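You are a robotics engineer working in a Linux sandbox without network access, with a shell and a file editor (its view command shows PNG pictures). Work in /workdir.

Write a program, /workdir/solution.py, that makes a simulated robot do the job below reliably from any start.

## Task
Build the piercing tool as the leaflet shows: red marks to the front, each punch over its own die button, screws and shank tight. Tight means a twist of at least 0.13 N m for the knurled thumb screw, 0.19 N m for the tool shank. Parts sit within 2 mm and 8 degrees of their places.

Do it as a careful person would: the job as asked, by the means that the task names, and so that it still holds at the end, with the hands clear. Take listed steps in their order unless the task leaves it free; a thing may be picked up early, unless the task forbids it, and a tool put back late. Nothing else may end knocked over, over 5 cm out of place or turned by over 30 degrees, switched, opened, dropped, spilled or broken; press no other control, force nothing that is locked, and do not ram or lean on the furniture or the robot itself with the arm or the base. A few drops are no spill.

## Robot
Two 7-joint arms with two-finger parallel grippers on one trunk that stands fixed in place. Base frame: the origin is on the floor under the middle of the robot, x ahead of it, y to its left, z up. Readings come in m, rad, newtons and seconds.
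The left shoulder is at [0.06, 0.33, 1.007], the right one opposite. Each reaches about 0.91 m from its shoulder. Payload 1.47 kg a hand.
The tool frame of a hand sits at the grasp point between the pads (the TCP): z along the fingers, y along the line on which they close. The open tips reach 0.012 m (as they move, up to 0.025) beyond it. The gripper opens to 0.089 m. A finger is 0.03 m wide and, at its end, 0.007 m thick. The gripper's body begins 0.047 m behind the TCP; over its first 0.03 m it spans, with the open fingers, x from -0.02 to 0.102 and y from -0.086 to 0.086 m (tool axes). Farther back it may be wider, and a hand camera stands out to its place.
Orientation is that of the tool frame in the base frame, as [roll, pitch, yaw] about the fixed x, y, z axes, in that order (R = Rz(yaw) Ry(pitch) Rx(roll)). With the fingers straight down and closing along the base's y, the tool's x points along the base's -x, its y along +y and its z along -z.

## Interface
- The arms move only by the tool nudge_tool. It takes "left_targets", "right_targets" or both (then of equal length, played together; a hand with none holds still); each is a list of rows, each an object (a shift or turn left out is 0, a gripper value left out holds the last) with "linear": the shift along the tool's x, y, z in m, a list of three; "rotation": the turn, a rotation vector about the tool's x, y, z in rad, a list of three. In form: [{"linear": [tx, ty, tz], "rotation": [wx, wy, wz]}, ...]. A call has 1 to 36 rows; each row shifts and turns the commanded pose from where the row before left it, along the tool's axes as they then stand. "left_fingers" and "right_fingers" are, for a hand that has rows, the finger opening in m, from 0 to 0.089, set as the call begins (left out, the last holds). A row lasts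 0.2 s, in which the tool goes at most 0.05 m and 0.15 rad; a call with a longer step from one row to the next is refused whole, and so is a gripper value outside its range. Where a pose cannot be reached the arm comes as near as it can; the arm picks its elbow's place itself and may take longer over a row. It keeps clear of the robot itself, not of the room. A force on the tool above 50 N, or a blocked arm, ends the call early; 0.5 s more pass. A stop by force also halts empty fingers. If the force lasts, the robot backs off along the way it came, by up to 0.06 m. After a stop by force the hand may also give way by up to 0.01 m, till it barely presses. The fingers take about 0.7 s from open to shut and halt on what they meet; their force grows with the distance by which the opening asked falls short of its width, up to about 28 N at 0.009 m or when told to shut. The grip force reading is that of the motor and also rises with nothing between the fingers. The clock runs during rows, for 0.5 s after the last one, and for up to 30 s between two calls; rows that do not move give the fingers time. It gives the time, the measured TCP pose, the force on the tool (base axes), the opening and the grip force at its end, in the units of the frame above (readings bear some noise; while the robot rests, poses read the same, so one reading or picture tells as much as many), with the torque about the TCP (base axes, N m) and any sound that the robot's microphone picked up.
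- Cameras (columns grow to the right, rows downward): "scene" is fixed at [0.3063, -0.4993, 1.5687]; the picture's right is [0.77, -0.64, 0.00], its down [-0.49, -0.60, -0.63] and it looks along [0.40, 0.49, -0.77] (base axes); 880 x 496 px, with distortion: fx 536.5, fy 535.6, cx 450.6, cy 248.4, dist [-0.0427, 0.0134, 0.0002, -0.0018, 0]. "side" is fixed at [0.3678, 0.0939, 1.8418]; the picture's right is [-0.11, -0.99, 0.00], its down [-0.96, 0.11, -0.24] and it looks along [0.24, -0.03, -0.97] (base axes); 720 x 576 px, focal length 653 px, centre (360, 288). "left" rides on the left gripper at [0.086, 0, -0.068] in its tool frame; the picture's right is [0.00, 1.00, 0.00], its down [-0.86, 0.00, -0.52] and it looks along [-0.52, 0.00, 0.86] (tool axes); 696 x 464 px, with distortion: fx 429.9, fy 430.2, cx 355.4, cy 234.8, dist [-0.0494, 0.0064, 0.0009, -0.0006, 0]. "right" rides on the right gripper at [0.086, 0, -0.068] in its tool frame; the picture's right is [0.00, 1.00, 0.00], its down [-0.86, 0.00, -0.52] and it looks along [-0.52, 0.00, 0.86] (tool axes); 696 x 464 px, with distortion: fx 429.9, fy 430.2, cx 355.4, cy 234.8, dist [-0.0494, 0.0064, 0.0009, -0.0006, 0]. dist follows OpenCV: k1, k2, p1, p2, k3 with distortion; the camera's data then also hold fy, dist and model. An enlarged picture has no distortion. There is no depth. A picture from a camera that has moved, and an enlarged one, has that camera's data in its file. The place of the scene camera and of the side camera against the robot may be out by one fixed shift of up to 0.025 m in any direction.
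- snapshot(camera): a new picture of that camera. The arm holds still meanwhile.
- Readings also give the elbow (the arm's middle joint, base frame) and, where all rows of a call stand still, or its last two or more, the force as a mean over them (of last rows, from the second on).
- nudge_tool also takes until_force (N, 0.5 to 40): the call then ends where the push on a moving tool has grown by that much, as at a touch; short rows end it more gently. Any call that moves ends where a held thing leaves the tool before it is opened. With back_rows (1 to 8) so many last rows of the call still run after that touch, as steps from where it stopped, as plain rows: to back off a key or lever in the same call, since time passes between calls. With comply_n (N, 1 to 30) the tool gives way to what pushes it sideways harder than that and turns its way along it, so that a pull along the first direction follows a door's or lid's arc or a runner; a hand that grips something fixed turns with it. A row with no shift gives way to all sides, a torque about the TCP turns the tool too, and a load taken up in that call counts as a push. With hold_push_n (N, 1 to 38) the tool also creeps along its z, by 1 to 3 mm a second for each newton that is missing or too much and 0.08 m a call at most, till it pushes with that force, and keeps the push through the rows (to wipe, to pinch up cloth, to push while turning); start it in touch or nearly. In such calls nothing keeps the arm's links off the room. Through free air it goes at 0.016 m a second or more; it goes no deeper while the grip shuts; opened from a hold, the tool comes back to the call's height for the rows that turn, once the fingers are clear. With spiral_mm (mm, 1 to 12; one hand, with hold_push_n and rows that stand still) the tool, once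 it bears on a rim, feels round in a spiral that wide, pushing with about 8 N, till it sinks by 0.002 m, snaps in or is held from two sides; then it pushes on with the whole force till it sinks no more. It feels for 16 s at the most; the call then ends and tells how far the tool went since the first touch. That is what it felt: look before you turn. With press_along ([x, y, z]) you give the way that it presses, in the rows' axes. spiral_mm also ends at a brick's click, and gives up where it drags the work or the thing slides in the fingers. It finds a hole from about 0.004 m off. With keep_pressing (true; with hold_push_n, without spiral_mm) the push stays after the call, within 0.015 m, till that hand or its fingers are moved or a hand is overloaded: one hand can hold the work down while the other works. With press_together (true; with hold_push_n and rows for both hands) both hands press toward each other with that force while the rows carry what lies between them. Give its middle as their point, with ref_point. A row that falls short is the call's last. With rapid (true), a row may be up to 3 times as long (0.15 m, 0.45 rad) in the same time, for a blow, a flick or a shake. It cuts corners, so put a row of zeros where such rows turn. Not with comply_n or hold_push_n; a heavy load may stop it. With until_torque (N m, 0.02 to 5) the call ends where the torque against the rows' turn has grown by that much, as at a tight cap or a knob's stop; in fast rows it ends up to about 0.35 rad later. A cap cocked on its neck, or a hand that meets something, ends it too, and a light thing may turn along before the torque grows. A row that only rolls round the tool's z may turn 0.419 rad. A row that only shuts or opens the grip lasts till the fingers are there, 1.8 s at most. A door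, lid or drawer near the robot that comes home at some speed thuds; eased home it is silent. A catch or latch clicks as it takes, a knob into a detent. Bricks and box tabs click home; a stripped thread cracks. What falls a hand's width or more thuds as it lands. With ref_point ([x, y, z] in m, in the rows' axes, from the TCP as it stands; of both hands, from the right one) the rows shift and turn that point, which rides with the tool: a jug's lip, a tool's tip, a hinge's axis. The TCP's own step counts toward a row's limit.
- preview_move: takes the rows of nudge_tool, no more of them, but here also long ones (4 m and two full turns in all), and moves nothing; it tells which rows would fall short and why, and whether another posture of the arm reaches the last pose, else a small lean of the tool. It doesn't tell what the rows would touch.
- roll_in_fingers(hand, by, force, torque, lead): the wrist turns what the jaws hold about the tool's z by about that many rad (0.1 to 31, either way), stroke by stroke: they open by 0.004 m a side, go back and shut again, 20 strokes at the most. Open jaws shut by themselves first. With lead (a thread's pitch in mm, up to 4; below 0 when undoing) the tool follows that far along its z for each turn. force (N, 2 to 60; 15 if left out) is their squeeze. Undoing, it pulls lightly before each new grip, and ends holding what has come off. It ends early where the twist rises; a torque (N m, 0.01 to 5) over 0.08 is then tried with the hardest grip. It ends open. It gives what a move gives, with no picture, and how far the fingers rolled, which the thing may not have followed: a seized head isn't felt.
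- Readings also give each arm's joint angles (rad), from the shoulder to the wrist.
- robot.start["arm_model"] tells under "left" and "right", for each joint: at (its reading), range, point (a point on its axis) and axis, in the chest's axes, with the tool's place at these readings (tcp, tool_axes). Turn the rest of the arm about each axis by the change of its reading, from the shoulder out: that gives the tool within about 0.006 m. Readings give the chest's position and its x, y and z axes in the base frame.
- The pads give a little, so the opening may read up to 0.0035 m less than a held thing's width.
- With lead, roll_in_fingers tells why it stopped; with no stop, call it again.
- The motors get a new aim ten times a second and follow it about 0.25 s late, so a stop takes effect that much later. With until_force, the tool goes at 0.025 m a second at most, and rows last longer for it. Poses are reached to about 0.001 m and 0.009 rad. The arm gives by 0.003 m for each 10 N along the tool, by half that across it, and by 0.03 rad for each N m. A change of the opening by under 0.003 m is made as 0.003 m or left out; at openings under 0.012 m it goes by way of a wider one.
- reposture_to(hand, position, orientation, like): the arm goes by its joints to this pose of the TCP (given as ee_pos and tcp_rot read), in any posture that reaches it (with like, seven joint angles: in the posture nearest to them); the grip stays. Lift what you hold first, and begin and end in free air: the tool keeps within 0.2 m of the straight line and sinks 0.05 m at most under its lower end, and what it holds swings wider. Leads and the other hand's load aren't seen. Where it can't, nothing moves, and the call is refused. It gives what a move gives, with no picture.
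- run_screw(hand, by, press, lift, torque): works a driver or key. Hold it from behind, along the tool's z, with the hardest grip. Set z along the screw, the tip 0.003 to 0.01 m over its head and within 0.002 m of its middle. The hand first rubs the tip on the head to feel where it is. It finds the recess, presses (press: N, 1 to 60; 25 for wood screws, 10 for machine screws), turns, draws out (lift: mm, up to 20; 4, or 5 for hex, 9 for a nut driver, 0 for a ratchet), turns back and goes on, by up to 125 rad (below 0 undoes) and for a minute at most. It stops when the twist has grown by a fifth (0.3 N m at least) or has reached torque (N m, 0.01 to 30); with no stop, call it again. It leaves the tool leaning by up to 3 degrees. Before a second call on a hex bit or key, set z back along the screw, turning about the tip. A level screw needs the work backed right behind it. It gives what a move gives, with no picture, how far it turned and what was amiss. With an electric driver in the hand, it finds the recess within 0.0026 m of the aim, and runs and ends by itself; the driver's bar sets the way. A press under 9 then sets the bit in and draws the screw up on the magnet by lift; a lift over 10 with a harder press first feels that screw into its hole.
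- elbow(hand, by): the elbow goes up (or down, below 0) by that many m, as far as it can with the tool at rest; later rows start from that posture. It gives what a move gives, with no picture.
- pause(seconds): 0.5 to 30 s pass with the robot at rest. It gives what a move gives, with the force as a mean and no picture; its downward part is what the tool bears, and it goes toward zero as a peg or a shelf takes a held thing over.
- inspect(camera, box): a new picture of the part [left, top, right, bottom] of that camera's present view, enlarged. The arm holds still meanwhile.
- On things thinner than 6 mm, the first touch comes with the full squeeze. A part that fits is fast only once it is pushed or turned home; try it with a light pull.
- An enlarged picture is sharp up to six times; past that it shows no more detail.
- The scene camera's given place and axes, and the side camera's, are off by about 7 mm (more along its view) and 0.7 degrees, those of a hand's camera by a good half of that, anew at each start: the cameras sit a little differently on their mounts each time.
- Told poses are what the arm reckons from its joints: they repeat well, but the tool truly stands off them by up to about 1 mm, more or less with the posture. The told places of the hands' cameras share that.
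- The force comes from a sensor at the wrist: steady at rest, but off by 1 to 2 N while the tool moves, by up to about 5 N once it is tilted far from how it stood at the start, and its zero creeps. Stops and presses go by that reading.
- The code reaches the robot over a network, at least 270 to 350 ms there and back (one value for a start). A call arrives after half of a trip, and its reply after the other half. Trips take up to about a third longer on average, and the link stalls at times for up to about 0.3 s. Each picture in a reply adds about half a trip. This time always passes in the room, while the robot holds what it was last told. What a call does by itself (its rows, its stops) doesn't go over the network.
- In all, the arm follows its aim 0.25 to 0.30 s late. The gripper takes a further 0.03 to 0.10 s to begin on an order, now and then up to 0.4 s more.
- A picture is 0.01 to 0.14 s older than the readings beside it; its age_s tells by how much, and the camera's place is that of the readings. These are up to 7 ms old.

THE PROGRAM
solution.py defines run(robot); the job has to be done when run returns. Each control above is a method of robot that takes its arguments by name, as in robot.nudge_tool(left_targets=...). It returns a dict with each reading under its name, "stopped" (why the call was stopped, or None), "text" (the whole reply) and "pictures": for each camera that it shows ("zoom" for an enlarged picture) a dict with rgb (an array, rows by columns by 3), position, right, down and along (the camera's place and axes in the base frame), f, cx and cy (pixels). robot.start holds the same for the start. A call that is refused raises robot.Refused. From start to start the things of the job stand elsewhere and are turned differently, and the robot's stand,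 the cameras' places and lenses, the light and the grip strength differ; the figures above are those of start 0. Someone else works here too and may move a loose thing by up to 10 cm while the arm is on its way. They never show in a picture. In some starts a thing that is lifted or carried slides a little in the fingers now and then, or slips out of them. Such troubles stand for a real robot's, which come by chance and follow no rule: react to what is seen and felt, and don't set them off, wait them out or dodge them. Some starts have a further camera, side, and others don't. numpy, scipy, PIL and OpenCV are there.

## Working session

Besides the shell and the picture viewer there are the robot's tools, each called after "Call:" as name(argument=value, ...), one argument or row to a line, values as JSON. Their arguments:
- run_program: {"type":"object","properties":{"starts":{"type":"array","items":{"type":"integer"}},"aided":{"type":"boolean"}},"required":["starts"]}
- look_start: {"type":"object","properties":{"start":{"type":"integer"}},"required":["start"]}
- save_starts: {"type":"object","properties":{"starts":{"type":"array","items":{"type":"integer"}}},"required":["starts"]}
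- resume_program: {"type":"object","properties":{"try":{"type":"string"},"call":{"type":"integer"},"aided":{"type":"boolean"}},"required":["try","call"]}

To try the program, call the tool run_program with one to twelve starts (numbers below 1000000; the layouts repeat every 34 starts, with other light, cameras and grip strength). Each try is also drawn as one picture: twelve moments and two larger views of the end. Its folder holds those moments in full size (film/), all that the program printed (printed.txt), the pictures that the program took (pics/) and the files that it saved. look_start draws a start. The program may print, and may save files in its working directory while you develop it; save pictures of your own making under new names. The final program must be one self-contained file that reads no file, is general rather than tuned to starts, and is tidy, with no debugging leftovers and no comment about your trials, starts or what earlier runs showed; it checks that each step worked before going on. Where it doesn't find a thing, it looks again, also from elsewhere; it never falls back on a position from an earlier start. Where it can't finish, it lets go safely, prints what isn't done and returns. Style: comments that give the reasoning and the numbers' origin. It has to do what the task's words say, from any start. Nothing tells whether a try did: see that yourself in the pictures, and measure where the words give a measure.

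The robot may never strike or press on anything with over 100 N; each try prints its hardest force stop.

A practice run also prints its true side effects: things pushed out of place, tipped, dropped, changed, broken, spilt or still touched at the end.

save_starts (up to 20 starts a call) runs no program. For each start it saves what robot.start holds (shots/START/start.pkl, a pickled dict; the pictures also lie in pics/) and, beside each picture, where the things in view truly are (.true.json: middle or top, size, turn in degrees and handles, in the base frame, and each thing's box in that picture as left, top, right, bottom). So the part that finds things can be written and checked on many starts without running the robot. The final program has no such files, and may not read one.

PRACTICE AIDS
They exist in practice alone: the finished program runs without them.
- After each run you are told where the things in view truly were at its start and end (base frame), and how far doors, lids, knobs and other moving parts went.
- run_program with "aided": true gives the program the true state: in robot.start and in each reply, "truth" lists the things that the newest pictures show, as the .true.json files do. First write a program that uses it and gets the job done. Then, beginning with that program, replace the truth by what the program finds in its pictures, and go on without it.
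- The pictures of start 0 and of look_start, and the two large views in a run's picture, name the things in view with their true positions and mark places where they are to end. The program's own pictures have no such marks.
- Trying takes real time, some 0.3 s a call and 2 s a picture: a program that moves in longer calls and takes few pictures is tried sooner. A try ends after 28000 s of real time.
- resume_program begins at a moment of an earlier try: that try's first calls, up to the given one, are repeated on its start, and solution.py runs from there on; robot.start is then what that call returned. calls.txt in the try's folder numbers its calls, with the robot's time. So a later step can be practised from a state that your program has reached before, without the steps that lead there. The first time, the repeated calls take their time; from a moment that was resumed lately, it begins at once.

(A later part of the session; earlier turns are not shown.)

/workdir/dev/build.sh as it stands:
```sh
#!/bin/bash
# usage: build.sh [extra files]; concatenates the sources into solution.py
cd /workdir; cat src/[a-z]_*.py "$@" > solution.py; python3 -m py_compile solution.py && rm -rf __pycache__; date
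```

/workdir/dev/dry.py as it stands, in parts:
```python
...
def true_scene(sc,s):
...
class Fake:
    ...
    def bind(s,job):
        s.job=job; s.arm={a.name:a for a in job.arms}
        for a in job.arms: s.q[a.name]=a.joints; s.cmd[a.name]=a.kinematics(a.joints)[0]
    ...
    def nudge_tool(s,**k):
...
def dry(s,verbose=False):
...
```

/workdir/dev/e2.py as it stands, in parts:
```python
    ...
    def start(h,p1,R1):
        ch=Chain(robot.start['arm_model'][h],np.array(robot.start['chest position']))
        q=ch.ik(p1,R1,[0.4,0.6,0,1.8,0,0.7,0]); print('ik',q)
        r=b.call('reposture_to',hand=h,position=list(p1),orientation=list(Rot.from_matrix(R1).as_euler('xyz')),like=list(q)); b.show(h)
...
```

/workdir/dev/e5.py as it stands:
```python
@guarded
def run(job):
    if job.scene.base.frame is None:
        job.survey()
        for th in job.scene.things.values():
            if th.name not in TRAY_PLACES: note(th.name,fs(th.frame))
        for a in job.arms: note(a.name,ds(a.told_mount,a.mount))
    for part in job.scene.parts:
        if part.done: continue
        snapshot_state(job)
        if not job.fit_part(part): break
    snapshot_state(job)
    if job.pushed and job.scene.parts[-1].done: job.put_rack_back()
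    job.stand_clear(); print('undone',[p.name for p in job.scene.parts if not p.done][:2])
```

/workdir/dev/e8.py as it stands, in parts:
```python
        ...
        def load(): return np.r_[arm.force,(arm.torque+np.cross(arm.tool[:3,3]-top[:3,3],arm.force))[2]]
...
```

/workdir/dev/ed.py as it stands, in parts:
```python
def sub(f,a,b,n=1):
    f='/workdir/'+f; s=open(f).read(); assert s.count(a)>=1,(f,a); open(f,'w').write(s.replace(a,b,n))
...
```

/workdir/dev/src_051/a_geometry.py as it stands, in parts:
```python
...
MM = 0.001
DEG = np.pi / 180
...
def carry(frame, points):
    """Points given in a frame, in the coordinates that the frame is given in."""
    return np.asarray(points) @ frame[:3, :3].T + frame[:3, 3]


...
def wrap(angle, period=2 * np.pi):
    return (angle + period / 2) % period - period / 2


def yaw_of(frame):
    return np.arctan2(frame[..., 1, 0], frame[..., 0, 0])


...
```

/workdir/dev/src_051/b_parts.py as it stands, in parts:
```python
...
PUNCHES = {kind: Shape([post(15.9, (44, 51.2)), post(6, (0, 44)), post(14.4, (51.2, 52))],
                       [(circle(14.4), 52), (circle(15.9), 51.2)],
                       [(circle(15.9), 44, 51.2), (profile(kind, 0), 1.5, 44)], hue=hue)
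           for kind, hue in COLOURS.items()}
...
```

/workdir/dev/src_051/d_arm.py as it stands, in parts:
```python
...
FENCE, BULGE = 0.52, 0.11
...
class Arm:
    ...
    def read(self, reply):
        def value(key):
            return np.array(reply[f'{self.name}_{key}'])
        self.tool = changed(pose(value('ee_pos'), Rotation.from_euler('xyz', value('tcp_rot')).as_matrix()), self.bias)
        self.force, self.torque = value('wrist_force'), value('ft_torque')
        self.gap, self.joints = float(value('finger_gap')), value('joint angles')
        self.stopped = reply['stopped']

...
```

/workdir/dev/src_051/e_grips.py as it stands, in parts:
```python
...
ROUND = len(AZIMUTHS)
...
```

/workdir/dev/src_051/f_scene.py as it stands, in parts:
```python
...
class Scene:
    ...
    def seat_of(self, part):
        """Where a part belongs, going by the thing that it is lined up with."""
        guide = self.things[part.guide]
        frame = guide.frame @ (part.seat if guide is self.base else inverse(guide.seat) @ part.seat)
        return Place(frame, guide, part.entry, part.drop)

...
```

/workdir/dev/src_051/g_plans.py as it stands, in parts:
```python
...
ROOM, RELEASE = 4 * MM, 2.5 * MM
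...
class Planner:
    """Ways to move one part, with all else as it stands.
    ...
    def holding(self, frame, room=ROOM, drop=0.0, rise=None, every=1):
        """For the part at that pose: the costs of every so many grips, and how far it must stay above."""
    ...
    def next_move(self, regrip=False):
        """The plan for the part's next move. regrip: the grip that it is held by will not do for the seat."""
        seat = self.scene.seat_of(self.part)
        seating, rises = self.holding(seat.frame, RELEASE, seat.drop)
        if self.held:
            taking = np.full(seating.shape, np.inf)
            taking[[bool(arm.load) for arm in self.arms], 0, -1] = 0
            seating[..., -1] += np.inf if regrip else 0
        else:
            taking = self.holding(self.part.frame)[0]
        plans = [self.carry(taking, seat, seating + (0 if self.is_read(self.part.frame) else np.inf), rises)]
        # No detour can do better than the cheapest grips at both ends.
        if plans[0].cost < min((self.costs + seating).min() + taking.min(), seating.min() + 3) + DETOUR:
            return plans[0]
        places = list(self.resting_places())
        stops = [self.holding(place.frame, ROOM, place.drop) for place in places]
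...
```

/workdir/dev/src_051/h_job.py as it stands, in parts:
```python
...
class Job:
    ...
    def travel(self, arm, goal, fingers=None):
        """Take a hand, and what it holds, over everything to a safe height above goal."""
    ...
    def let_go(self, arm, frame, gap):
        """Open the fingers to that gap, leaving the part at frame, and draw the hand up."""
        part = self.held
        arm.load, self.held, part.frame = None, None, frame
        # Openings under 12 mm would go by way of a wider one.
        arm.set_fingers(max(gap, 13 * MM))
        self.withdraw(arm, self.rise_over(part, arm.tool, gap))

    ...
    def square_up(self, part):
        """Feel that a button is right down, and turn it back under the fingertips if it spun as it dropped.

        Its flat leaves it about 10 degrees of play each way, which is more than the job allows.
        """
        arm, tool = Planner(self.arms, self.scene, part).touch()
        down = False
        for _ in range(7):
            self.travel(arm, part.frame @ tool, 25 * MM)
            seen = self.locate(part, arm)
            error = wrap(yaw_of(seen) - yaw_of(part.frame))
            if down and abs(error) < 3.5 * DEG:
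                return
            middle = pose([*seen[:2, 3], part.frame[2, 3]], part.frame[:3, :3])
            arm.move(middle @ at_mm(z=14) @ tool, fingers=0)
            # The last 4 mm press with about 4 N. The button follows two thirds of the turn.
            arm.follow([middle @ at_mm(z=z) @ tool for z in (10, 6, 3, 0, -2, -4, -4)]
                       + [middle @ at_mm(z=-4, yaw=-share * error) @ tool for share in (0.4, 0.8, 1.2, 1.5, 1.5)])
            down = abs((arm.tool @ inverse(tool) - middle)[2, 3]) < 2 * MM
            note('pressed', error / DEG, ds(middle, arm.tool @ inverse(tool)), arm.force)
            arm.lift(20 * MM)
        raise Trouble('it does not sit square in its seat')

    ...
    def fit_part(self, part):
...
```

```bash
cd /workdir; cat src/e_grips.py
```

```text
# ---------------------------------------------------------------- grips
AZIMUTHS = np.arange(0, 360, 10) * DEG
ROUND = len(AZIMUTHS)
# tool: the hand's pose in the part's frame. costs: for that pose turned about the part's z to each azimuth.
Grip = namedtuple('Grip', 'tool width costs')
ANY_WAY = np.ones(ROUND, bool)
# With the pads on a plate's long sides; on a button's round side, or one of them flat on its flat.
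ACROSS = np.abs(wrap(AZIMUTHS, np.pi)) < DEG
OFF_THE_FLAT = ACROSS | (np.abs(wrap(AZIMUTHS, np.pi)) > 45 * DEG)


def grips(width, top, depths, suits=ANY_WAY, leans=range(0, 55, 5), offsets=(0,), frame=pose()):
    """Ways to hold a part, with measures in mm and degrees.

    The base stands at the very end of an upright hand's reach, so the hand leans about
    the line on which the fingers close; a corner of the pads is then their lowest point.
    depths: of that corner below the top. suits: the azimuths that do. offsets: along x.
    """
    result = []
    for lean, depth, offset in product(np.multiply(leans, DEG), depths, offsets):
        # The place on the pad's tip edge that has the middle of the contact over it.
        inward = np.clip(depth / (3 * abs(np.sin(lean)) + 1e-6), 4, 15)
        edge = np.array([np.copysign(15 - inward, -lean) * MM, 0, tip_reach(width * MM)])
        place, axes = np.array([offset, 0, top - depth + inward * abs(np.sin(lean))]) * MM, leaning(0., lean)
        # Deep, upright grips near the middle hold best; leaning back, the camera sees little of the place.
        cost = (0.4 * (lean / (30 * DEG)) ** 2 + 3 * (1 - depth / max(depths)) + ((offset - offsets[0]) / 15) ** 2
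                + 1.0 * (lean < 0))
        result.append(Grip(frame @ pose(place - axes @ edge, axes), width * MM, np.where(suits, cost, np.inf)))
    return result


def plate_grips(width, height, depths):
    return grips(width, height, depths, ACROSS, range(-20, 50, 5), sorted(range(-24, 25, 6), key=abs))


def rail_grips():
    """Ways to hold the rack by one of its rails, with the fingertips clear of its board."""
    return [grip for yaw in (90, -90) for grip in grips(8, 18, [8], ACROSS, range(0, 45, 10), (0, -35, 35, -70, 70),
                                                        at_mm(39, yaw=yaw * DEG))]


def side_grips(shape, width, heights, depths):
    """Ways to hold a round part that lies on its side: at these heights along it, that far past its axis.

    To stand it up the hand turns by 90 degrees, from as far back as its camera allows
    to as far forward as its wrist does, or the other way.
    """
    body, result = shape.solids[0], []
    axis = carry(body.frame, np.outer(np.arange(-body.half[2], body.half[2], MM / 2), EZ))
    for way in (-1, 1):
        for grip in grips(width, 0, depths, ANY_WAY, (-40, -35, -30, 0, 25, 50, 55, 60), np.multiply(heights, way),
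                          pose(axes=turn(-way * 90 * DEG * EY))):
            # The pads touch it along a line, which has to be long enough to keep it from swinging.
            x, _, z = carry(inverse(grip.tool), axis).T
            contact = np.sum((np.abs(x) < 15 * MM) & (z < tip_reach(grip.width))) / 2
            if contact > 3:
                result.append(grip._replace(costs=np.full(ROUND, 20 / contact)))
    return result


def end_grips(width):
    """Ways to hold a part that stands on its head, from which the hand can turn far enough to lay it down."""
    return grips(width, 0, [24], ANY_WAY, (-40, -35, -30, 50, 55, 60), (0, -5, 5), pose(axes=turn(np.pi * EX)))


# ---------------------------------------------------------------- the job's parts

class Thing:
    """Something on the table; frame is None till it has been found."""

    def __init__(self, name, shape):
        self.name, self.shape, self.frame = name, shape, None

    @property
    def solids(self):
        return [] if self.frame is None else [solid.moved(self.frame) for solid in self.shape.solids]

    @property
    def middle(self):
        return carry(self.frame, self.shape.middle)


class Part(Thing):
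    """A part of the tool, with measures in mm.

    seat: where on the base it is put. guide: the name of the thing that it is lined up
    with. entry: how far above the seat it first meets something. drop: how far above the
    seat it may be let go, to slide home. turns: in how many ways round it fits.
    thread: how far it is then screwed down, and twist: how tightly (N m).
    """

    def __init__(self, name, shape, grips, seat, guide, entry, drop, turns=1, side_grips=(), thread=0, twist=0):
        super().__init__(name, shape)
        self.grips, self.side_grips, self.turns = grips, list(side_grips), turns
        self.seat, self.guide, self.twist = at_mm(*seat), guide, twist
        self.entry, self.drop, self.thread = entry * MM, drop * MM, thread * MM
        self.is_plate = name not in TRAY_PLACES
        # A pin needs its hole in the tray to stand.
        self.stands = self.is_plate or TRAY_PLACES[name][2] == 0
        self.on_tray, self.fallen, self.seated, self.done = not self.is_plate, False, False, False
        # The tilt at which it lies when fallen: a punch rests on its head's rim and its tip.
        self.lies = 85 if shape in PUNCHES.values() else 90
        # The tilts and rolls that it may come to rest at: on either end, unless these are alike, or
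        # on its side. A button may lie any way round; a punch lies on a flat.
        rolls = range(0, 360, 30) if shape.lines else (90, 210, 330) if turns == 1 else [0]
        self.reversible = shape in (DOWEL, SPRING)
        self.rests = [(0, 0)] + [(180, 0)] * (not self.reversible) + [(self.lies, roll) for roll in rolls]
        # Spots where it seemed to be, but the fingers met nothing.
        self.ghosts = []
        # The points that must be over their places when it goes in: its axis, or a plate's ends.
        self.leading = np.outer([-0.4, 0.4], EX) * np.ptp(shape.hull[:, 0]) * self.is_plate

    def grounded(self, axes):
        """Its pose on level ground with these axes."""
        middle, skin = axes @ self.shape.middle, self.shape.skin @ axes.T
        return pose(-np.r_[middle[:2], skin[:, 2].min()], axes)

    def posture(self, tilt=0, roll=0):
        """The same when it is rolled about its axis and tipped over, in degrees."""
        return self.grounded(turn(tilt * DEG * EY) @ turn(roll * DEG * EZ))


def leaflet_steps():
    """The parts in the order of the leaflet's steps 2 to 12."""
    sides = ('left', 'right')
    return [
        *[Part(f'{side} dowel pin', DOWEL, grips(8, 47, (22, 16)), (*at, -12), 'base', 12, 2, ROUND,
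               side_grips(DOWEL, 8, (26, 32, 38), [2.3])) for side, at in zip(sides, DOWEL_HOLES)],
        Part('packing plate', PACKING, plate_grips(56, 6, (10, 7.5, 4.5)), (0, 0, 0), 'base', 35, 6),
        Part('die plate', DIE, plate_grips(56, 13, (14, 11.5, 9)), (0, 0, 6), 'base', 29, 3),
        *[Part(f'{kind} die button', BUTTONS[kind], grips(17, 13, (7, 5.5), OFF_THE_FLAT), (x, 0, 6), 'die plate',
               13, 9, 1, side_grips(BUTTONS[kind], 17, range(-5, 17, 3), (17, 12, 7, 5)))
          for kind, x in STATIONS.items()],
        Part('stripper plate', STRIPPER, plate_grips(56, 12, (11, 8.5)), (0, 0, 19), 'base', 16, 2),
        *[Part(f'{side} thumb screw', SCREW, grips(20, 52, (15, 12, 9)), (*at, 0), 'stripper plate', 31, 10, ROUND,
               side_grips(SCREW, 20, (42, 46, 50), (8, 5)) + end_grips(6), thread=5, twist=0.13)
          for side, at in zip(sides, SCREW_HOLES)],
        *[Part(f'{side} die spring', SPRING, grips(26, 56, (32, 24)), (x, 0, 0), 'base', PILLAR_HEIGHT, 45, ROUND,
               side_grips(SPRING, 26, (34, 44), (11, 7))) for side, x in zip(sides, PILLARS)],
        Part('punch holder', HOLDER, plate_grips(46, 12, (13, 10)) + grips(10, 34, (20, 16)), (0, 0, 56), 'base', 44, 3),
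        *[Part(f'{kind} punch', PUNCHES[kind], grips(16, 52, (12, 9, 6.5)), (x, 0, 24), 'punch holder', 44, 20, turns,
               side_grips(PUNCHES[kind], 16, (46, 49, 52), (6, 4.5)) + end_grips(stem))
          for (kind, x), turns, stem in zip(STATIONS.items(), (ROUND, 4, 2, 1), (10, 9, 6, 9))],
        Part('backing plate', BACKING, plate_grips(36, 8, (12, 9, 6.5)), (0, 0, 76), 'base', 24, 2, 2),
        Part('tool shank', SHANK, grips(25, 42, (30, 22)), (0, 0, 90), 'base', 5, 0, ROUND,
             side_grips(SHANK, 25, (24, 32), (11, 7)) + end_grips(25), thread=6, twist=0.19)]
```

```bash
cd /workdir; cat dev/state.sh; dev/state.sh runs/052_start41 833; cat > dev/e21.py <<'EOF'
@guarded
def run(job):
    def show(tag):
        r=job.robot.snapshot(camera='scene')
        print(tag,[(t['name'][:3],t['yaw']) for t in r['truth'] if t['name'].endswith('punch') or 'button' in t['name']])
    part=job.scene.things['oblong punch']; arm=job.right; job.arm=arm
    arm.read(job.robot.nudge_tool(right_targets=[{}])); arm.aim=arm.tool; arm.load=arm.gap; arm.parked=False; job.held=part
    job.left.read(job.robot.last); job.left.aim=job.left.tool; job.left.parked=False
    seat=job.scene.seat_of(part).frame
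    show('before')
    job.let_go(arm,seat,arm.load+2*RELEASE); part.seated=part.done=True; part.on_tray=False
    show('dropped')
    tighten=job.tighten
    def t2(p): show('shank set'); tighten(p)
    job.tighten=t2
    for part in job.scene.parts:
        if part.done: continue
        job.fit_part(part); show(part.name)
EOF
dev/build.sh dev/st.py dev/h.py dev/e21.py
```

```text
#!/bin/bash
# usage: state.sh RUN N  -> dev/st.py
cd /workdir; python3 -c "
import sys,zlib,base64
print('STATE=',base64.b64encode(zlib.compress(open('$1/state_%04d.pkl'%$2,'rb').read())))" > dev/st.py
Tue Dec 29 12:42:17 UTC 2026
```

Call:
resume_program(
  try="052_start41",
  call=854,
  aided=true,
)

```text
start 41: the program ran to its end; ended at 2376 s after 188 calls; force stops 0; side effects: none; picture: runs/055_start41/film.png
truly, at the start (base frame, m): packing plate middle [0.587, 0.331, 0.761], turned -86.0 degrees; die plate middle [0.658, 0.192, 0.746], turned -82.0 degrees; stripper plate middle [0.784, 0.21, 0.746], turned 166.0 degrees; punch holder middle [0.925, 0.36, 0.761], turned 14.0 degrees; backing plate middle [0.574, -0.011, 0.762], turned -74.0 degrees; round die button middle [0.605, -0.166, 0.77], turned -99.0 degrees; round punch middle [0.663, -0.176, 0.772], turned -99.0 degrees; square die button middle [0.597, -0.215, 0.77], turned -99.0 degrees; square punch middle [0.655, -0.225, 0.772], turned -99.0 degrees; oblong die button middle [0.588, -0.265, 0.77], turned -99.0 degrees; oblong punch middle [0.647, -0.274, 0.772], turned -99.0 degrees; triangular die button middle [0.58, -0.314, 0.77], turned -99.0 degrees; triangular punch middle [0.638, -0.324, 0.772], turned -99.0 degrees; dowel pin middle [0.717, -0.185, 0.769], turned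 -99.0 degrees; die spring middle [0.776, -0.194, 0.792], turned -99.0 degrees; dowel pin middle [0.709, -0.234, 0.769], turned -99.0 degrees
truly, at the end (base frame, m): packing plate middle [0.711, 0.03, 0.765], turned -90.0 degrees; die plate middle [0.711, 0.03, 0.774], turned -90.0 degrees; stripper plate middle [0.711, 0.03, 0.787], turned -90.0 degrees; punch holder middle [0.711, 0.03, 0.835], turned -90.0 degrees; backing plate middle [0.711, 0.03, 0.842], turned -90.0 degrees; round punch middle [0.711, 0.073, 0.812], turned -86.0 degrees; square punch middle [0.711, 0.049, 0.812], turned -90.0 degrees; triangular punch middle [0.711, -0.014, 0.812], turned -90.0 degrees; die spring middle [0.712, 0.108, 0.79], turned -71.0 degrees; dowel pin middle [0.73, -0.019, 0.773], turned -146.0 degrees; die spring middle [0.711, -0.049, 0.79], turned -89.0 degrees; knurled thumb screw middle [0.73, 0.061, 0.782], turned -103.0 degrees; knurled thumb screw middle [0.692, -0.001, 0.782], turned -101.0 degrees; tool shank middle [0.711, 0.03, 0.867], turned 78.0 degrees; small plate rest middle [0.574, -0.011, 0.749], turned -74.0 degrees; piercing tool leaflet middle [1.0, -0.005, 0.873], turned -96.0 degrees
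before [('rou', -88.0), ('squ', -88.0), ('obl', -91.0), ('obl', -90.0), ('tri', -99.0)]
dropped [('rou', -88.0), ('squ', -88.0), ('obl', -91.0), ('obl', -83.0), ('tri', -99.0)]
triangular punch [('rou', -88.0), ('squ', -88.0), ('obl', -91.0), ('obl', -83.0), ('tri', -90.0)]
backing plate [('rou', -88.0), ('squ', -88.0), ('obl', -91.0), ('obl', -83.0), ('tri', -90.0)]
tool shank: it slipped out of the fingers
shank set [('rou', -86.0), ('squ', -90.0), ('obl', -81.0), ('tri', -90.0)]
tool shank [('rou', -86.0), ('squ', -90.0), ('obl', -82.0), ('tri', -90.0)]
```

```bash
cd /workdir; dev/build.sh dev/h.py dev/e5.py
```

```text
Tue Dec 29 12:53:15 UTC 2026
```

```bash
cd /workdir; cat > dev/m85.py <<'EOF'
"""Costs of low-drop grips for the profile punches."""
import sys; sys.argv=['x']
exec(open('/workdir/dev/dry.py').read().split("FIND='find'")[0])
for s in range(17):
    r=Fake(pickle.load(open(f'/workdir/shots/{s}/start.pkl','rb'))); job=Job(r); r.bind(job); sc=job.scene; true_scene(sc,s)
    for a in job.arms: a.fence=sc.base.frame[1,3]+FENCE
    out=[]
    for p in sc.parts:
        if p.name.endswith('punch') and p.turns<ROUND:
            pl=Planner(job.arms,sc,p); seat=sc.seat_of(p); seating,rises=pl.holding(seat.frame,RELEASE,seat.drop); taking=pl.holding(p.frame)[0]
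            for lim in (99,7,4):
                c=pl.carry(taking,seat,seating+np.where(rises>lim*MM,np.inf,0),rises); g=c.tool
                out.append('%.1f %s az%.0f l%.0f d%.1f y%.0f'%(c.cost,c.arm.name[0],np.arctan2(g[0,1],-g[1,1])/DEG,np.arcsin(np.clip(g[2,0],-1,1))/DEG,c.drop*1e3,wrap(yaw_of(c.place.frame)/DEG+90,360)) if np.isfinite(c.cost) else '-')
            out.append('||')
        p.frame=sc.seat_of(p).frame
        if p.name=='oblong punch': break
    print(s,'%.2f'%sc.base.frame[1,3],' ; '.join(out))
EOF
OMP_NUM_THREADS=1 python3 dev/m85.py
```

```text
0 0.03 3.4 l az20 l45 d10.1 y0 ; 3.7 l az20 l50 d5.6 y0 ; 3.9 l az20 l50 d3.1 y0 ; || ; 3.4 r az180 l45 d5.8 y0 ; 3.4 r az180 l45 d5.8 y0 ; 3.6 r az180 l45 d2.8 y0 ; ||
1 0.03 3.3 l az20 l45 d10.1 y0 ; 3.6 l az20 l50 d5.6 y0 ; 3.8 l az20 l50 d3.1 y0 ; || ; 3.6 r az150 l35 d16.8 y0 ; 3.7 r az180 l45 d5.8 y0 ; 3.9 r az180 l45 d2.8 y0 ; ||
2 0.03 3.4 l az20 l45 d10.1 y0 ; 3.7 l az20 l50 d5.6 y0 ; 3.9 l az20 l50 d3.1 y0 ; || ; 3.4 r az180 l45 d5.8 y0 ; 3.4 r az180 l45 d5.8 y0 ; 3.6 r az180 l45 d2.8 y0 ; ||
3 0.03 3.1 l az0 l45 d5.8 y0 ; 3.1 l az0 l45 d5.8 y0 ; 3.4 l az0 l45 d2.8 y0 ; || ; 3.5 r az150 l35 d16.8 y0 ; 3.5 r az180 l45 d5.8 y0 ; 3.8 r az180 l45 d2.8 y0 ; ||
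4 0.13 3.5 l az30 l35 d16.8 y0 ; 3.5 l az0 l45 d5.8 y0 ; 3.8 l az0 l45 d2.8 y0 ; || ; 3.3 r az160 l45 d10.1 y0 ; 3.6 r az160 l50 d5.6 y0 ; 3.8 r az160 l50 d3.1 y0 ; ||
5 0.03 3.7 l az30 l50 d13.3 y0 ; 3.8 r az170 l35 d6.9 y0 ; 4.7 r az180 l45 d2.3 y0 ; || ; 3.2 r az180 l45 d5.8 y0 ; 3.2 r az180 l45 d5.8 y0 ; 3.4 r az180 l45 d2.8 y0 ; ||
6 0.03 3.0 l az0 l50 d5.3 y0 ; 3.0 l az0 l50 d5.3 y0 ; 3.3 l az0 l50 d2.3 y0 ; || ; 4.0 r az140 l25 d19.5 y0 ; 4.7 r az160 l50 d5.6 y0 ; 4.9 r az160 l50 d3.1 y0 ; ||
7 0.03 3.4 l az20 l45 d10.1 y0 ; 3.7 l az20 l50 d5.6 y0 ; 3.9 l az20 l50 d3.1 y0 ; || ; 3.5 r az150 l35 d16.8 y0 ; 3.5 r az180 l45 d5.8 y0 ; 3.8 r az180 l45 d2.8 y0 ; ||
8 0.13 3.2 l az0 l45 d5.8 y0 ; 3.2 l az0 l45 d5.8 y0 ; 3.4 l az0 l45 d2.8 y0 ; || ; 3.6 r az150 l35 d16.8 y0 ; 4.1 r az160 l50 d5.6 y0 ; 4.3 r az160 l50 d3.1 y0 ; ||
9 -0.02 3.3 l az20 l45 d10.1 y0 ; 3.6 l az20 l50 d5.6 y0 ; 3.8 l az20 l50 d3.1 y0 ; || ; 3.6 r az150 l35 d16.8 y0 ; 3.7 r az180 l45 d5.8 y0 ; 4.0 r az180 l45 d2.8 y0 ; ||
10 0.08 3.1 l az0 l45 d5.8 y0 ; 3.1 l az0 l45 d5.8 y0 ; 3.3 l az0 l45 d2.8 y0 ; || ; 3.6 r az140 l25 d19.5 y0 ; 3.8 r az180 l45 d5.8 y0 ; 4.1 r az180 l45 d2.8 y0 ; ||
11 0.03 3.3 l az20 l45 d10.1 y0 ; 3.6 l az20 l50 d5.6 y0 ; 3.8 l az20 l50 d3.1 y0 ; || ; 3.6 r az150 l35 d16.8 y0 ; 3.7 r az180 l45 d5.8 y0 ; 4.0 r az180 l45 d2.8 y0 ; ||
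12 0.03 3.7 l az30 l50 d13.3 y0 ; 3.8 r az170 l35 d6.9 y0 ; 4.7 r az180 l45 d2.3 y0 ; || ; 3.2 r az180 l45 d5.8 y0 ; 3.2 r az180 l45 d5.8 y0 ; 3.4 r az180 l45 d2.8 y0 ; ||
13 0.13 3.2 l az0 l45 d5.8 y0 ; 3.2 l az0 l45 d5.8 y0 ; 3.4 l az0 l45 d2.8 y0 ; || ; 3.6 l az0 l35 d2.0 y0 ; 3.6 l az0 l35 d2.0 y0 ; 3.6 l az0 l35 d2.0 y0 ; ||
14 0.03 2.8 l az0 l45 d5.8 y0 ; 2.8 l az0 l45 d5.8 y0 ; 3.1 l az0 l45 d2.8 y0 ; || ; 4.0 r az140 l25 d19.5 y0 ; 4.7 r az160 l50 d5.6 y0 ; 4.9 r az160 l50 d3.1 y0 ; ||
15 -0.02 3.3 l az20 l45 d10.1 y0 ; 3.6 l az20 l50 d5.6 y0 ; 3.8 l az20 l50 d3.1 y0 ; || ; 3.6 r az150 l35 d16.8 y0 ; 3.7 r az180 l45 d5.8 y0 ; 4.0 r az180 l45 d2.8 y0 ; ||
16 0.03 3.5 l az30 l40 d15.5 y0 ; 3.8 l az20 l50 d5.6 y0 ; 4.0 l az20 l50 d3.1 y0 ; || ; 3.3 r az180 l45 d5.8 y0 ; 3.3 r az180 l45 d5.8 y0 ; 3.5 r az180 l45 d2.8 y0 ; ||
```

```bash
cd /workdir; python3 - <<'EOF'
exec(open('/workdir/dev/ed.py').read())
sub('src/g_plans.py',"""        seating, rises = self.holding(seat.frame, RELEASE, seat.drop)
""","""        seating, rises = self.holding(seat.frame, RELEASE, seat.drop)
        # A punch is best let go with its tip in the stripper, which it enters by 7 mm. If it falls
        # in, it may glance off the rim and turn, by up to the 10 degrees that its holes leave it.
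        seating += 3 * (rises > 6.5 * MM) * (self.part.shape in PUNCHES.values())
""")
EOF
for r in runs/050_start45 runs/052_start35 runs/052_start46 runs/052_start49 runs/051_start39; do echo $r; awk '/^[0-9]+ round die button/{f=1} /^[0-9]+ stripper plate/{f=0} f' $r/log.txt | grep -E "placed|pressed|button" | sed -E 's/\[np.float.*//' | awk '/button/{printf "\n%s:",$2} /placed/{gsub(/[\[\]]/," "); printf " seen %s",$8} /pressed/{printf " press"}' ; echo; done
```

```text
runs/050_start45

round: seen 5.49 press seen 1.02
square: seen 0.02 press seen -0.
oblong: seen -1.47 press seen -1.51
triangular: seen -4.57 press seen -1.03
runs/052_start35

round: seen 1.02 press seen 0.5
square: seen -2.03 press seen -1.52
oblong: seen -7.53 press seen -3.4
triangular: seen -7.95 press seen 0.97
runs/052_start46

round:
TROUBLE:
round: seen -2.06 press seen -1.59
square: seen 0.51 press seen 0.48
oblong: seen -5.49 press seen -1.96
triangular: seen -0.47 press seen 0.05
runs/052_start49

round: seen 1.01 press seen 0.57
square: seen 0.55 press seen 0.58
oblong: seen -5.03 press seen -1.53
triangular: seen 1.59 press seen 1.57
runs/051_start39

round: seen 7.46 press seen 1.49
square: seen 1.62 press seen -0.01
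oblong: seen -6.49 press seen -4.52 press seen -0.52
triangular: seen -2.59 press seen -1.
```

```bash
cd /workdir; python3 - <<'EOF'
exec(open('/workdir/dev/ed.py').read())
sub('src/h_job.py',"""        for _ in range(7):
            self.travel(arm, part.frame @ tool, 25 * MM)""","""        for attempt in range(7):
            self.travel(arm, part.frame @ tool, 25 * MM)""")
sub('src/h_job.py',"abs(error) < 3.5 * DEG:","abs(error) < (2.2 + attempt / 3) * DEG:")
EOF
OMP_NUM_THREADS=1 python3 dev/dry.py 6 v 2>&1 | grep -E "done|FAIL|punch " | cut -c1-150; dev/build.sh dev/h.py dev/e5.py; cp -r src dev/src_056
```

```text
6 done t 973 {'x': 2, 'reposture': 2, 'nudge': 364, 'elbow': 12} ymax [-0.11 -0.17] [] cpu 20
    punch holder  1.3 l az130 l45 at [-3  3 25] w10 d0.0 spare 37 65 tw 19 -81 to [711  30 817] y0
    round punch  2.6 l az0 l35 at [ 8  0 52] w16 d2.3 spare 48 63 tw 33 80 to [711  73 785] y0
    square punch  3.0 l az0 l50 at [ 6  0 51] w16 d5.3 spare 37 69 tw 42 85 to [711  50 785] y0
    oblong punch  4.7 r az160 l50 at [-7  2 54] w16 d5.6 spare 79 115 tw -105 -66 to [711  10 785] y0
    triangular punch  2.9 r az160 l20 at [-5  2 48] w16 d2.3 spare 82 55 tw -101 -49 to [711 -13 785] y0
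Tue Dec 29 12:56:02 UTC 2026
```

Call:
run_program(
  starts=[36,43,47,40,38],
  aided=true,
)

```text
start 36: the program ran to its end; ended at 1902 s after 878 calls; force stops 0; side effects: none; picture: runs/056_start36/film.png
truly, at the start (base frame, m): packing plate middle [0.606, 0.336, 0.761], turned -74.0 degrees; die plate middle [0.688, 0.36, 0.764], turned -74.0 degrees; stripper plate middle [0.771, 0.385, 0.764], turned -74.0 degrees; punch holder middle [0.861, 0.447, 0.775], turned 118.0 degrees; backing plate middle [0.568, 0.138, 0.762], turned -83.0 degrees; round die button middle [0.614, -0.127, 0.77], turned -102.0 degrees; round punch middle [0.671, -0.139, 0.772], turned -102.0 degrees; square die button middle [0.603, -0.176, 0.77], turned -102.0 degrees; square punch middle [0.661, -0.188, 0.772], turned -102.0 degrees; oblong die button middle [0.593, -0.225, 0.77], turned -102.0 degrees; oblong punch middle [0.651, -0.237, 0.772], turned -102.0 degrees; triangular die button middle [0.583, -0.274, 0.77], turned -102.0 degrees; triangular punch middle [0.641, -0.286, 0.772], turned -102.0 degrees; dowel pin middle [0.725, -0.15, 0.769], turned -102.0 degrees; die spring middle [0.784, -0.163, 0.792], turned -102.0 degrees; dowel pin middle [0.715, -0.199, 0.769], turned -102.0 degrees
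truly, at the end (base frame, m): packing plate middle [0.711, 0.03, 0.765], turned -90.0 degrees; die plate middle [0.711, 0.03, 0.774], turned -90.0 degrees; stripper plate middle [0.711, 0.029, 0.787], turned -90.0 degrees; punch holder middle [0.711, 0.03, 0.835], turned -90.0 degrees; backing plate middle [0.711, 0.03, 0.842], turned -90.0 degrees; round die button middle [0.712, 0.072, 0.774], turned -91.0 degrees; round punch middle [0.711, 0.073, 0.812], turned -89.0 degrees; square die button middle [0.712, 0.05, 0.774], turned -90.0 degrees; square punch middle [0.711, 0.05, 0.812], turned -88.0 degrees; oblong die button middle [0.712, 0.01, 0.774], turned -92.0 degrees; oblong punch middle [0.711, 0.01, 0.812], turned -90.0 degrees; triangular die button middle [0.712, -0.013, 0.774], turned -91.0 degrees; triangular punch middle [0.711, -0.013, 0.812], turned -91.0 degrees; dowel pin middle [0.692, 0.061, 0.774], turned -92.0 degrees; die spring middle [0.712, 0.108, 0.79], turned -90.0 degrees; dowel pin middle [0.73, -0.019, 0.774], turned -101.0 degrees
packing plate: it slipped out of the fingers
undone []

start 43: the program ran to its end; ended at 2100 s after 939 calls; force stops 0; side effects: none; picture: runs/056_start43/film.png
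truly, at the start (base frame, m): packing plate middle [0.663, 0.326, 0.761], turned -96.0 degrees; die plate middle [0.749, 0.317, 0.764], turned -96.0 degrees; stripper plate middle [0.818, 0.277, 0.763], turned -95.0 degrees; punch holder middle [0.741, 0.125, 0.762], turned 180.0 degrees; backing plate middle [0.562, 0.032, 0.762], turned -88.0 degrees; round die button middle [0.588, -0.182, 0.77], turned -95.0 degrees; round punch middle [0.647, -0.187, 0.772], turned -95.0 degrees; square die button middle [0.584, -0.232, 0.77], turned -95.0 degrees; square punch middle [0.643, -0.237, 0.772], turned -95.0 degrees; oblong die button middle [0.58, -0.282, 0.77], turned -95.0 degrees; oblong punch middle [0.639, -0.287, 0.772], turned -95.0 degrees; triangular die button middle [0.576, -0.332, 0.77], turned -95.0 degrees; triangular punch middle [0.635, -0.337, 0.772], turned -95.0 degrees; dowel pin middle [0.702, -0.192, 0.769], turned -95.0 degrees; die spring middle [0.762, -0.197, 0.792], turned -95.0 degrees; dowel pin middle [0.698, -0.242, 0.769], turned -95.0 degrees
truly, at the end (base frame, m): packing plate middle [0.711, -0.02, 0.765], turned -90.0 degrees; die plate middle [0.712, -0.019, 0.774], turned -90.0 degrees; stripper plate middle [0.711, -0.02, 0.787], turned -90.0 degrees; punch holder middle [0.711, -0.02, 0.835], turned -90.0 degrees; backing plate middle [0.711, -0.02, 0.842], turned -90.0 degrees; round die button middle [0.712, 0.024, 0.774], turned -90.0 degrees; round punch middle [0.711, 0.023, 0.812], turned -83.0 degrees; square die button middle [0.713, 0.001, 0.774], turned -90.0 degrees; square punch middle [0.711, 0.0, 0.812], turned -89.0 degrees; oblong die button middle [0.712, -0.04, 0.774], turned -92.0 degrees; oblong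 punch middle [0.711, -0.04, 0.812], turned -92.0 degrees; triangular die button middle [0.712, -0.062, 0.774], turned -90.0 degrees; triangular punch middle [0.712, -0.063, 0.812], turned -90.0 degrees; dowel pin middle [0.692, 0.011, 0.773], turned -81.0 degrees; die spring middle [0.712, 0.058, 0.79], turned -73.0 degrees; dowel pin middle [0.73, -0.069, 0.773], turned -146.0 degrees
packing plate: it slipped out of the fingers
packing plate: it is not where it was
die plate: it has moved in the fingers
left die spring: it has moved in the fingers
backing plate: it has moved in the fingers
undone []

start 47: the program ran to its end; ended at 1716 s after 763 calls; force stops 0; side effects: none; picture: runs/056_start47/film.png
truly, at the start (base frame, m): packing plate middle [0.602, 0.43, 0.761], turned -92.0 degrees; die plate middle [0.688, 0.427, 0.764], turned -92.0 degrees; stripper plate middle [0.774, 0.424, 0.764], turned -92.0 degrees; punch holder middle [0.758, 0.284, 0.757], turned -18.0 degrees; backing plate middle [0.596, 0.09, 0.762], turned -93.0 degrees; round die button middle [0.563, -0.106, 0.77], turned -85.0 degrees; round punch middle [0.622, -0.1, 0.772], turned -85.0 degrees; square die button middle [0.568, -0.155, 0.77], turned -85.0 degrees; square punch middle [0.627, -0.15, 0.772], turned -85.0 degrees; oblong die button middle [0.572, -0.205, 0.77], turned -85.0 degrees; oblong punch middle [0.631, -0.2, 0.772], turned -85.0 degrees; triangular die button middle [0.577, -0.255, 0.77], turned -85.0 degrees; triangular punch middle [0.636, -0.25, 0.772], turned -85.0 degrees; dowel pin middle [0.677, -0.095, 0.769], turned -85.0 degrees; die spring middle [0.737, -0.09, 0.792], turned -85.0 degrees; dowel pin middle [0.681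, -0.145, 0.769], turned -85.0 degrees
truly, at the end (base frame, m): packing plate middle [0.711, 0.13, 0.765], turned -90.0 degrees; die plate middle [0.711, 0.13, 0.774], turned -90.0 degrees; stripper plate middle [0.711, 0.13, 0.787], turned -90.0 degrees; punch holder middle [0.711, 0.13, 0.835], turned -90.0 degrees; backing plate middle [0.711, 0.13, 0.842], turned -90.0 degrees; round die button middle [0.712, 0.173, 0.774], turned -90.0 degrees; round punch middle [0.711, 0.173, 0.812], turned -90.0 degrees; square die button middle [0.712, 0.15, 0.774], turned -90.0 degrees; square punch middle [0.711, 0.15, 0.812], turned -91.0 degrees; oblong die button middle [0.712, 0.11, 0.774], turned -92.0 degrees; oblong punch middle [0.711, 0.11, 0.812], turned -91.0 degrees; triangular die button middle [0.712, 0.087, 0.774], turned -92.0 degrees; triangular punch middle [0.711, 0.087, 0.812], turned -91.0 degrees; dowel pin middle [0.692, 0.161, 0.773], turned -92.0 degrees; die spring middle [0.712, 0.208, 0.79], turned -90.0 degrees; dowel pin middle [0.73, 0.081, 0.774], turned -79.0 degrees
right dowel pin: it has moved in the fingers
stripper plate: it came to rest on something
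undone []

start 40: the program ran to its end; ended at 1214 s after 592 calls; force stops 0; side effects: none; picture: runs/056_start40/film.png
truly, at the start (base frame, m): packing plate middle [0.572, 0.272, 0.761], turned -77.0 degrees; die plate middle [0.704, 0.209, 0.761], turned -55.0 degrees; stripper plate middle [0.816, 0.075, 0.746], turned 104.0 degrees; punch holder middle [0.895, 0.391, 0.761], turned -136.0 degrees; backing plate middle [0.556, 0.035, 0.762], turned -76.0 degrees; round die button middle [0.574, -0.253, 0.77], turned -68.0 degrees; round punch middle [0.629, -0.231, 0.772], turned -68.0 degrees; square die button middle [0.593, -0.299, 0.77], turned -68.0 degrees; square punch middle [0.648, -0.277, 0.772], turned -68.0 degrees; oblong die button middle [0.612, -0.346, 0.77], turned -68.0 degrees; oblong punch middle [0.666, -0.324, 0.772], turned -68.0 degrees; triangular die button middle [0.63, -0.392, 0.77], turned -68.0 degrees; triangular punch middle [0.685, -0.37, 0.772], turned -68.0 degrees; dowel pin middle [0.68, -0.21, 0.769], turned -68.0 degrees; die spring middle [0.736, -0.188, 0.792], turned -68.0 degrees; dowel pin middle [0.699, -0.257, 0.769], turned -68.0 degrees
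truly, at the end (base frame, m): packing plate middle [0.711, 0.03, 0.765], turned -90.0 degrees; die plate middle [0.711, 0.03, 0.774], turned -90.0 degrees; stripper plate middle [0.816, 0.075, 0.746], turned 104.0 degrees; punch holder middle [0.895, 0.391, 0.761], turned -136.0 degrees; backing plate middle [0.556, 0.035, 0.762], turned -76.0 degrees; round die button middle [0.712, 0.073, 0.774], turned -90.0 degrees; round punch middle [0.629, -0.231, 0.772], turned -68.0 degrees; square die button middle [0.712, 0.049, 0.774], turned -90.0 degrees; square punch middle [0.648, -0.277, 0.772], turned -68.0 degrees; oblong die button middle [0.712, 0.009, 0.774], turned -90.0 degrees; oblong punch middle [0.666, -0.324, 0.772], turned -68.0 degrees; triangular die button middle [0.63, -0.392, 0.77], turned -68.0 degrees; triangular punch middle [0.685, -0.37, 0.772], turned -68.0 degrees; dowel pin middle [0.692, 0.061, 0.773], turned -92.0 degrees; die spring middle [0.736, -0.188, 0.792], turned -68.0 degrees; dowel pin middle [0.731, -0.019, 0.774], turned -92.0 degrees
oblong die button: it does not sit square in its seat
oblong die button: it does not sit square in its seat
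oblong die button: it does not sit square in its seat
oblong die button: it does not sit square in its seat
oblong die button: it does not sit square in its seat
oblong die button: it does not sit square in its seat
oblong die button: it does not sit square in its seat
oblong die button: it does not sit square in its seat
undone ['oblong die button', 'triangular die button']

start 38: the program ran to its end; ended at 1622 s after 751 calls; force stops 0; side effects: none; picture: runs/056_start38/film.png
truly, at the start (base frame, m): packing plate middle [0.557, 0.35, 0.761], turned -90.0 degrees; die plate middle [0.643, 0.35, 0.764], turned -90.0 degrees; stripper plate middle [0.729, 0.349, 0.764], turned -90.0 degrees; punch holder middle [0.825, 0.323, 0.775], turned 75.0 degrees; backing plate middle [0.553, 0.135, 0.762], turned -94.0 degrees; round die button middle [0.592, -0.022, 0.77], turned -104.0 degrees; round punch middle [0.65, -0.036, 0.772], turned -104.0 degrees; square die button middle [0.581, -0.071, 0.77], turned -104.0 degrees; square punch middle [0.638, -0.085, 0.772], turned -104.0 degrees; oblong die button middle [0.569, -0.119, 0.77], turned -104.0 degrees; oblong punch middle [0.626, -0.133, 0.772], turned -104.0 degrees; triangular die button middle [0.557, -0.168, 0.77], turned -104.0 degrees; triangular punch middle [0.614, -0.182, 0.772], turned -104.0 degrees; dowel pin middle [0.703, -0.049, 0.769], turned -104.0 degrees; die spring middle [0.762, -0.063, 0.792], turned -104.0 degrees; dowel pin middle [0.691, -0.098, 0.769], turned -104.0 degrees
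truly, at the end (base frame, m): packing plate middle [0.711, 0.13, 0.765], turned -90.0 degrees; die plate middle [0.711, 0.13, 0.774], turned -90.0 degrees; stripper plate middle [0.711, 0.13, 0.787], turned -90.0 degrees; punch holder middle [0.711, 0.13, 0.835], turned -90.0 degrees; backing plate middle [0.711, 0.13, 0.842], turned -90.0 degrees; round die button middle [0.712, 0.173, 0.774], turned -90.0 degrees; round punch middle [0.711, 0.173, 0.812], turned -90.0 degrees; square die button middle [0.712, 0.15, 0.774], turned -91.0 degrees; square punch middle [0.711, 0.15, 0.812], turned -90.0 degrees; oblong die button middle [0.712, 0.11, 0.774], turned -91.0 degrees; oblong punch middle [0.711, 0.11, 0.812], turned -94.0 degrees; triangular die button middle [0.712, 0.087, 0.774], turned -89.0 degrees; triangular punch middle [0.711, 0.087, 0.812], turned -90.0 degrees; dowel pin middle [0.692, 0.161, 0.773], turned -91.0 degrees; die spring middle [0.711, 0.208, 0.79], turned -109.0 degrees; dowel pin middle [0.73, 0.081, 0.774], turned -146.0 degrees
undone []
```

```bash
cd /workdir; for r in runs/056*; do echo $r; grep -E "TROUBLE|PUSH|FETCH|found|truth|no route|Traceback|across|mapped|slid|END" $r/log.txt | cut -c1-130; done
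```

```text
runs/056_start36
89 TROUBLE packing plate it slipped out of the fingers
102 found 0.84 [605.8 334.7 757. ] yaw -74.07 tilt 0.06
102   truth [([606.0, 335.0, 761.0], -74.0, 0)] mid [605.8 334.8 760. ] [-0.  0.  1.]
878 END
runs/056_start38
751 END
runs/056_start40
252 TROUBLE oblong die button it does not sit square in its seat
263 found 0.73 [709.9   9.7 766.1] yaw -90.03 tilt 0.00
263   truth [([712.0, 9.0, 774.0], -90.0, 0)] mid [710.2   9.7 772.6] [0. 0. 1.]
300 TROUBLE oblong die button it does not sit square in its seat
312 found 0.74 [709.8  10.1 766.1] yaw -90.03 tilt 0.00
312   truth [([712.0, 10.0, 774.0], -90.0, 0)] mid [710.1  10.1 772.6] [0. 0. 1.]
348 TROUBLE oblong die button it does not sit square in its seat
360 found 0.72 [709.8  10.  766.1] yaw -90.03 tilt 0.00
360   truth [([712.0, 10.0, 774.0], -90.0, 0)] mid [710.1  10.  772.6] [0. 0. 1.]
397 TROUBLE oblong die button it does not sit square in its seat
409 found 0.7 [709.9  10.1 766.1] yaw -90.03 tilt 0.00
409   truth [([712.0, 10.0, 774.0], -90.0, 0)] mid [710.2  10.1 772.6] [0. 0. 1.]
447 TROUBLE oblong die button it does not sit square in its seat
459 found 0.72 [709.7  10.2 766.1] yaw -90.03 tilt 0.00
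459   truth [([712.0, 10.0, 774.0], -91.0, 0)] mid [710.   10.2 772.6] [0. 0. 1.]
495 TROUBLE oblong die button it does not sit square in its seat
507 found 0.72 [710.    9.9 766.1] yaw -90.03 tilt 0.00
507   truth [([713.0, 9.0, 774.0], -90.0, 0)] mid [710.3   9.9 772.6] [0. 0. 1.]
543 TROUBLE oblong die button it does not sit square in its seat
555 found 0.7 [709.7  10.4 766.1] yaw -90.03 tilt 0.00
555   truth [([712.0, 10.0, 774.0], -90.0, 0)] mid [710.   10.4 772.6] [0. 0. 1.]
591 TROUBLE oblong die button it does not sit square in its seat
592 END
runs/056_start43
105 TROUBLE packing plate it slipped out of the fingers
120 found 0.8 [570.  198.7 738.5] yaw -159.86 tilt 0.86
120   truth [([570.0, 198.0, 743.0], -160.0, 0)] mid [570.  198.7 741.5] [-0.   -0.02  1.  ]
120 packing plate PUSH 16.3 l az160 l-0 at [-19 -50   3] w0 d0.0 spare 209 190 tw -9 -11 to [577 187 739] y-81
125 TROUBLE packing plate it is not where it was
138 found 0.78 [632.2 210.4 738.9] yaw -159.95 tilt 0.82
138   truth [([632.0, 210.0, 743.0], -160.0, 0)] mid [632.2 210.4 741.9] [-0.   -0.01  1.  ]
186 TROUBLE die plate it has moved in the fingers
311 stripper plate PUSH 17.6 l az95 l35 at [ 6 51 15] w0 d0.0 spare 52 157 tw -7 -7 to [719 286 757] y-5
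328 mapped [-4.32 -2.24 -0.  ] [-0.   -0.   -0.18] [729.  299.2 754.5] yaw -140.39 tilt 9.33 [741.4 121.6 743.3] yaw 179.86 tilt 1
337 found 0.87 [729.  298.7 754.4] yaw -140.38 tilt 9.58
337   truth [([728.0, 299.0, 762.0], -140.0, 10)] mid [729.1 299.7 760.3] [0.02 0.17 0.99]
673 TROUBLE left die spring it has moved in the fingers
818 TROUBLE backing plate it has moved in the fingers
936 mapped [-2.13 -1.96 -0.  ] [-0.    0.   -0.13]
936 no route [ 0.78  0.12 -0.23  1.94 -0.41  0.65  0.82] [ 420.  330. 1040.] yaw 0.00 tilt 165.00
939 END
runs/056_start47
68 TROUBLE right dowel pin it has moved in the fingers
79 across [-7.35 -2.05  0.87] [-3.41  9.54 -0.02] 0.88 11
252 TROUBLE stripper plate it came to rest on something
264 found 0.9 [597.3 420.1 757.3] yaw -74.73 tilt 0.45
264   truth [([597.0, 420.0, 764.0], -75.0, 0)] mid [597.4 420.1 763.3] [0.01 0.01 1.  ]
763 END
```

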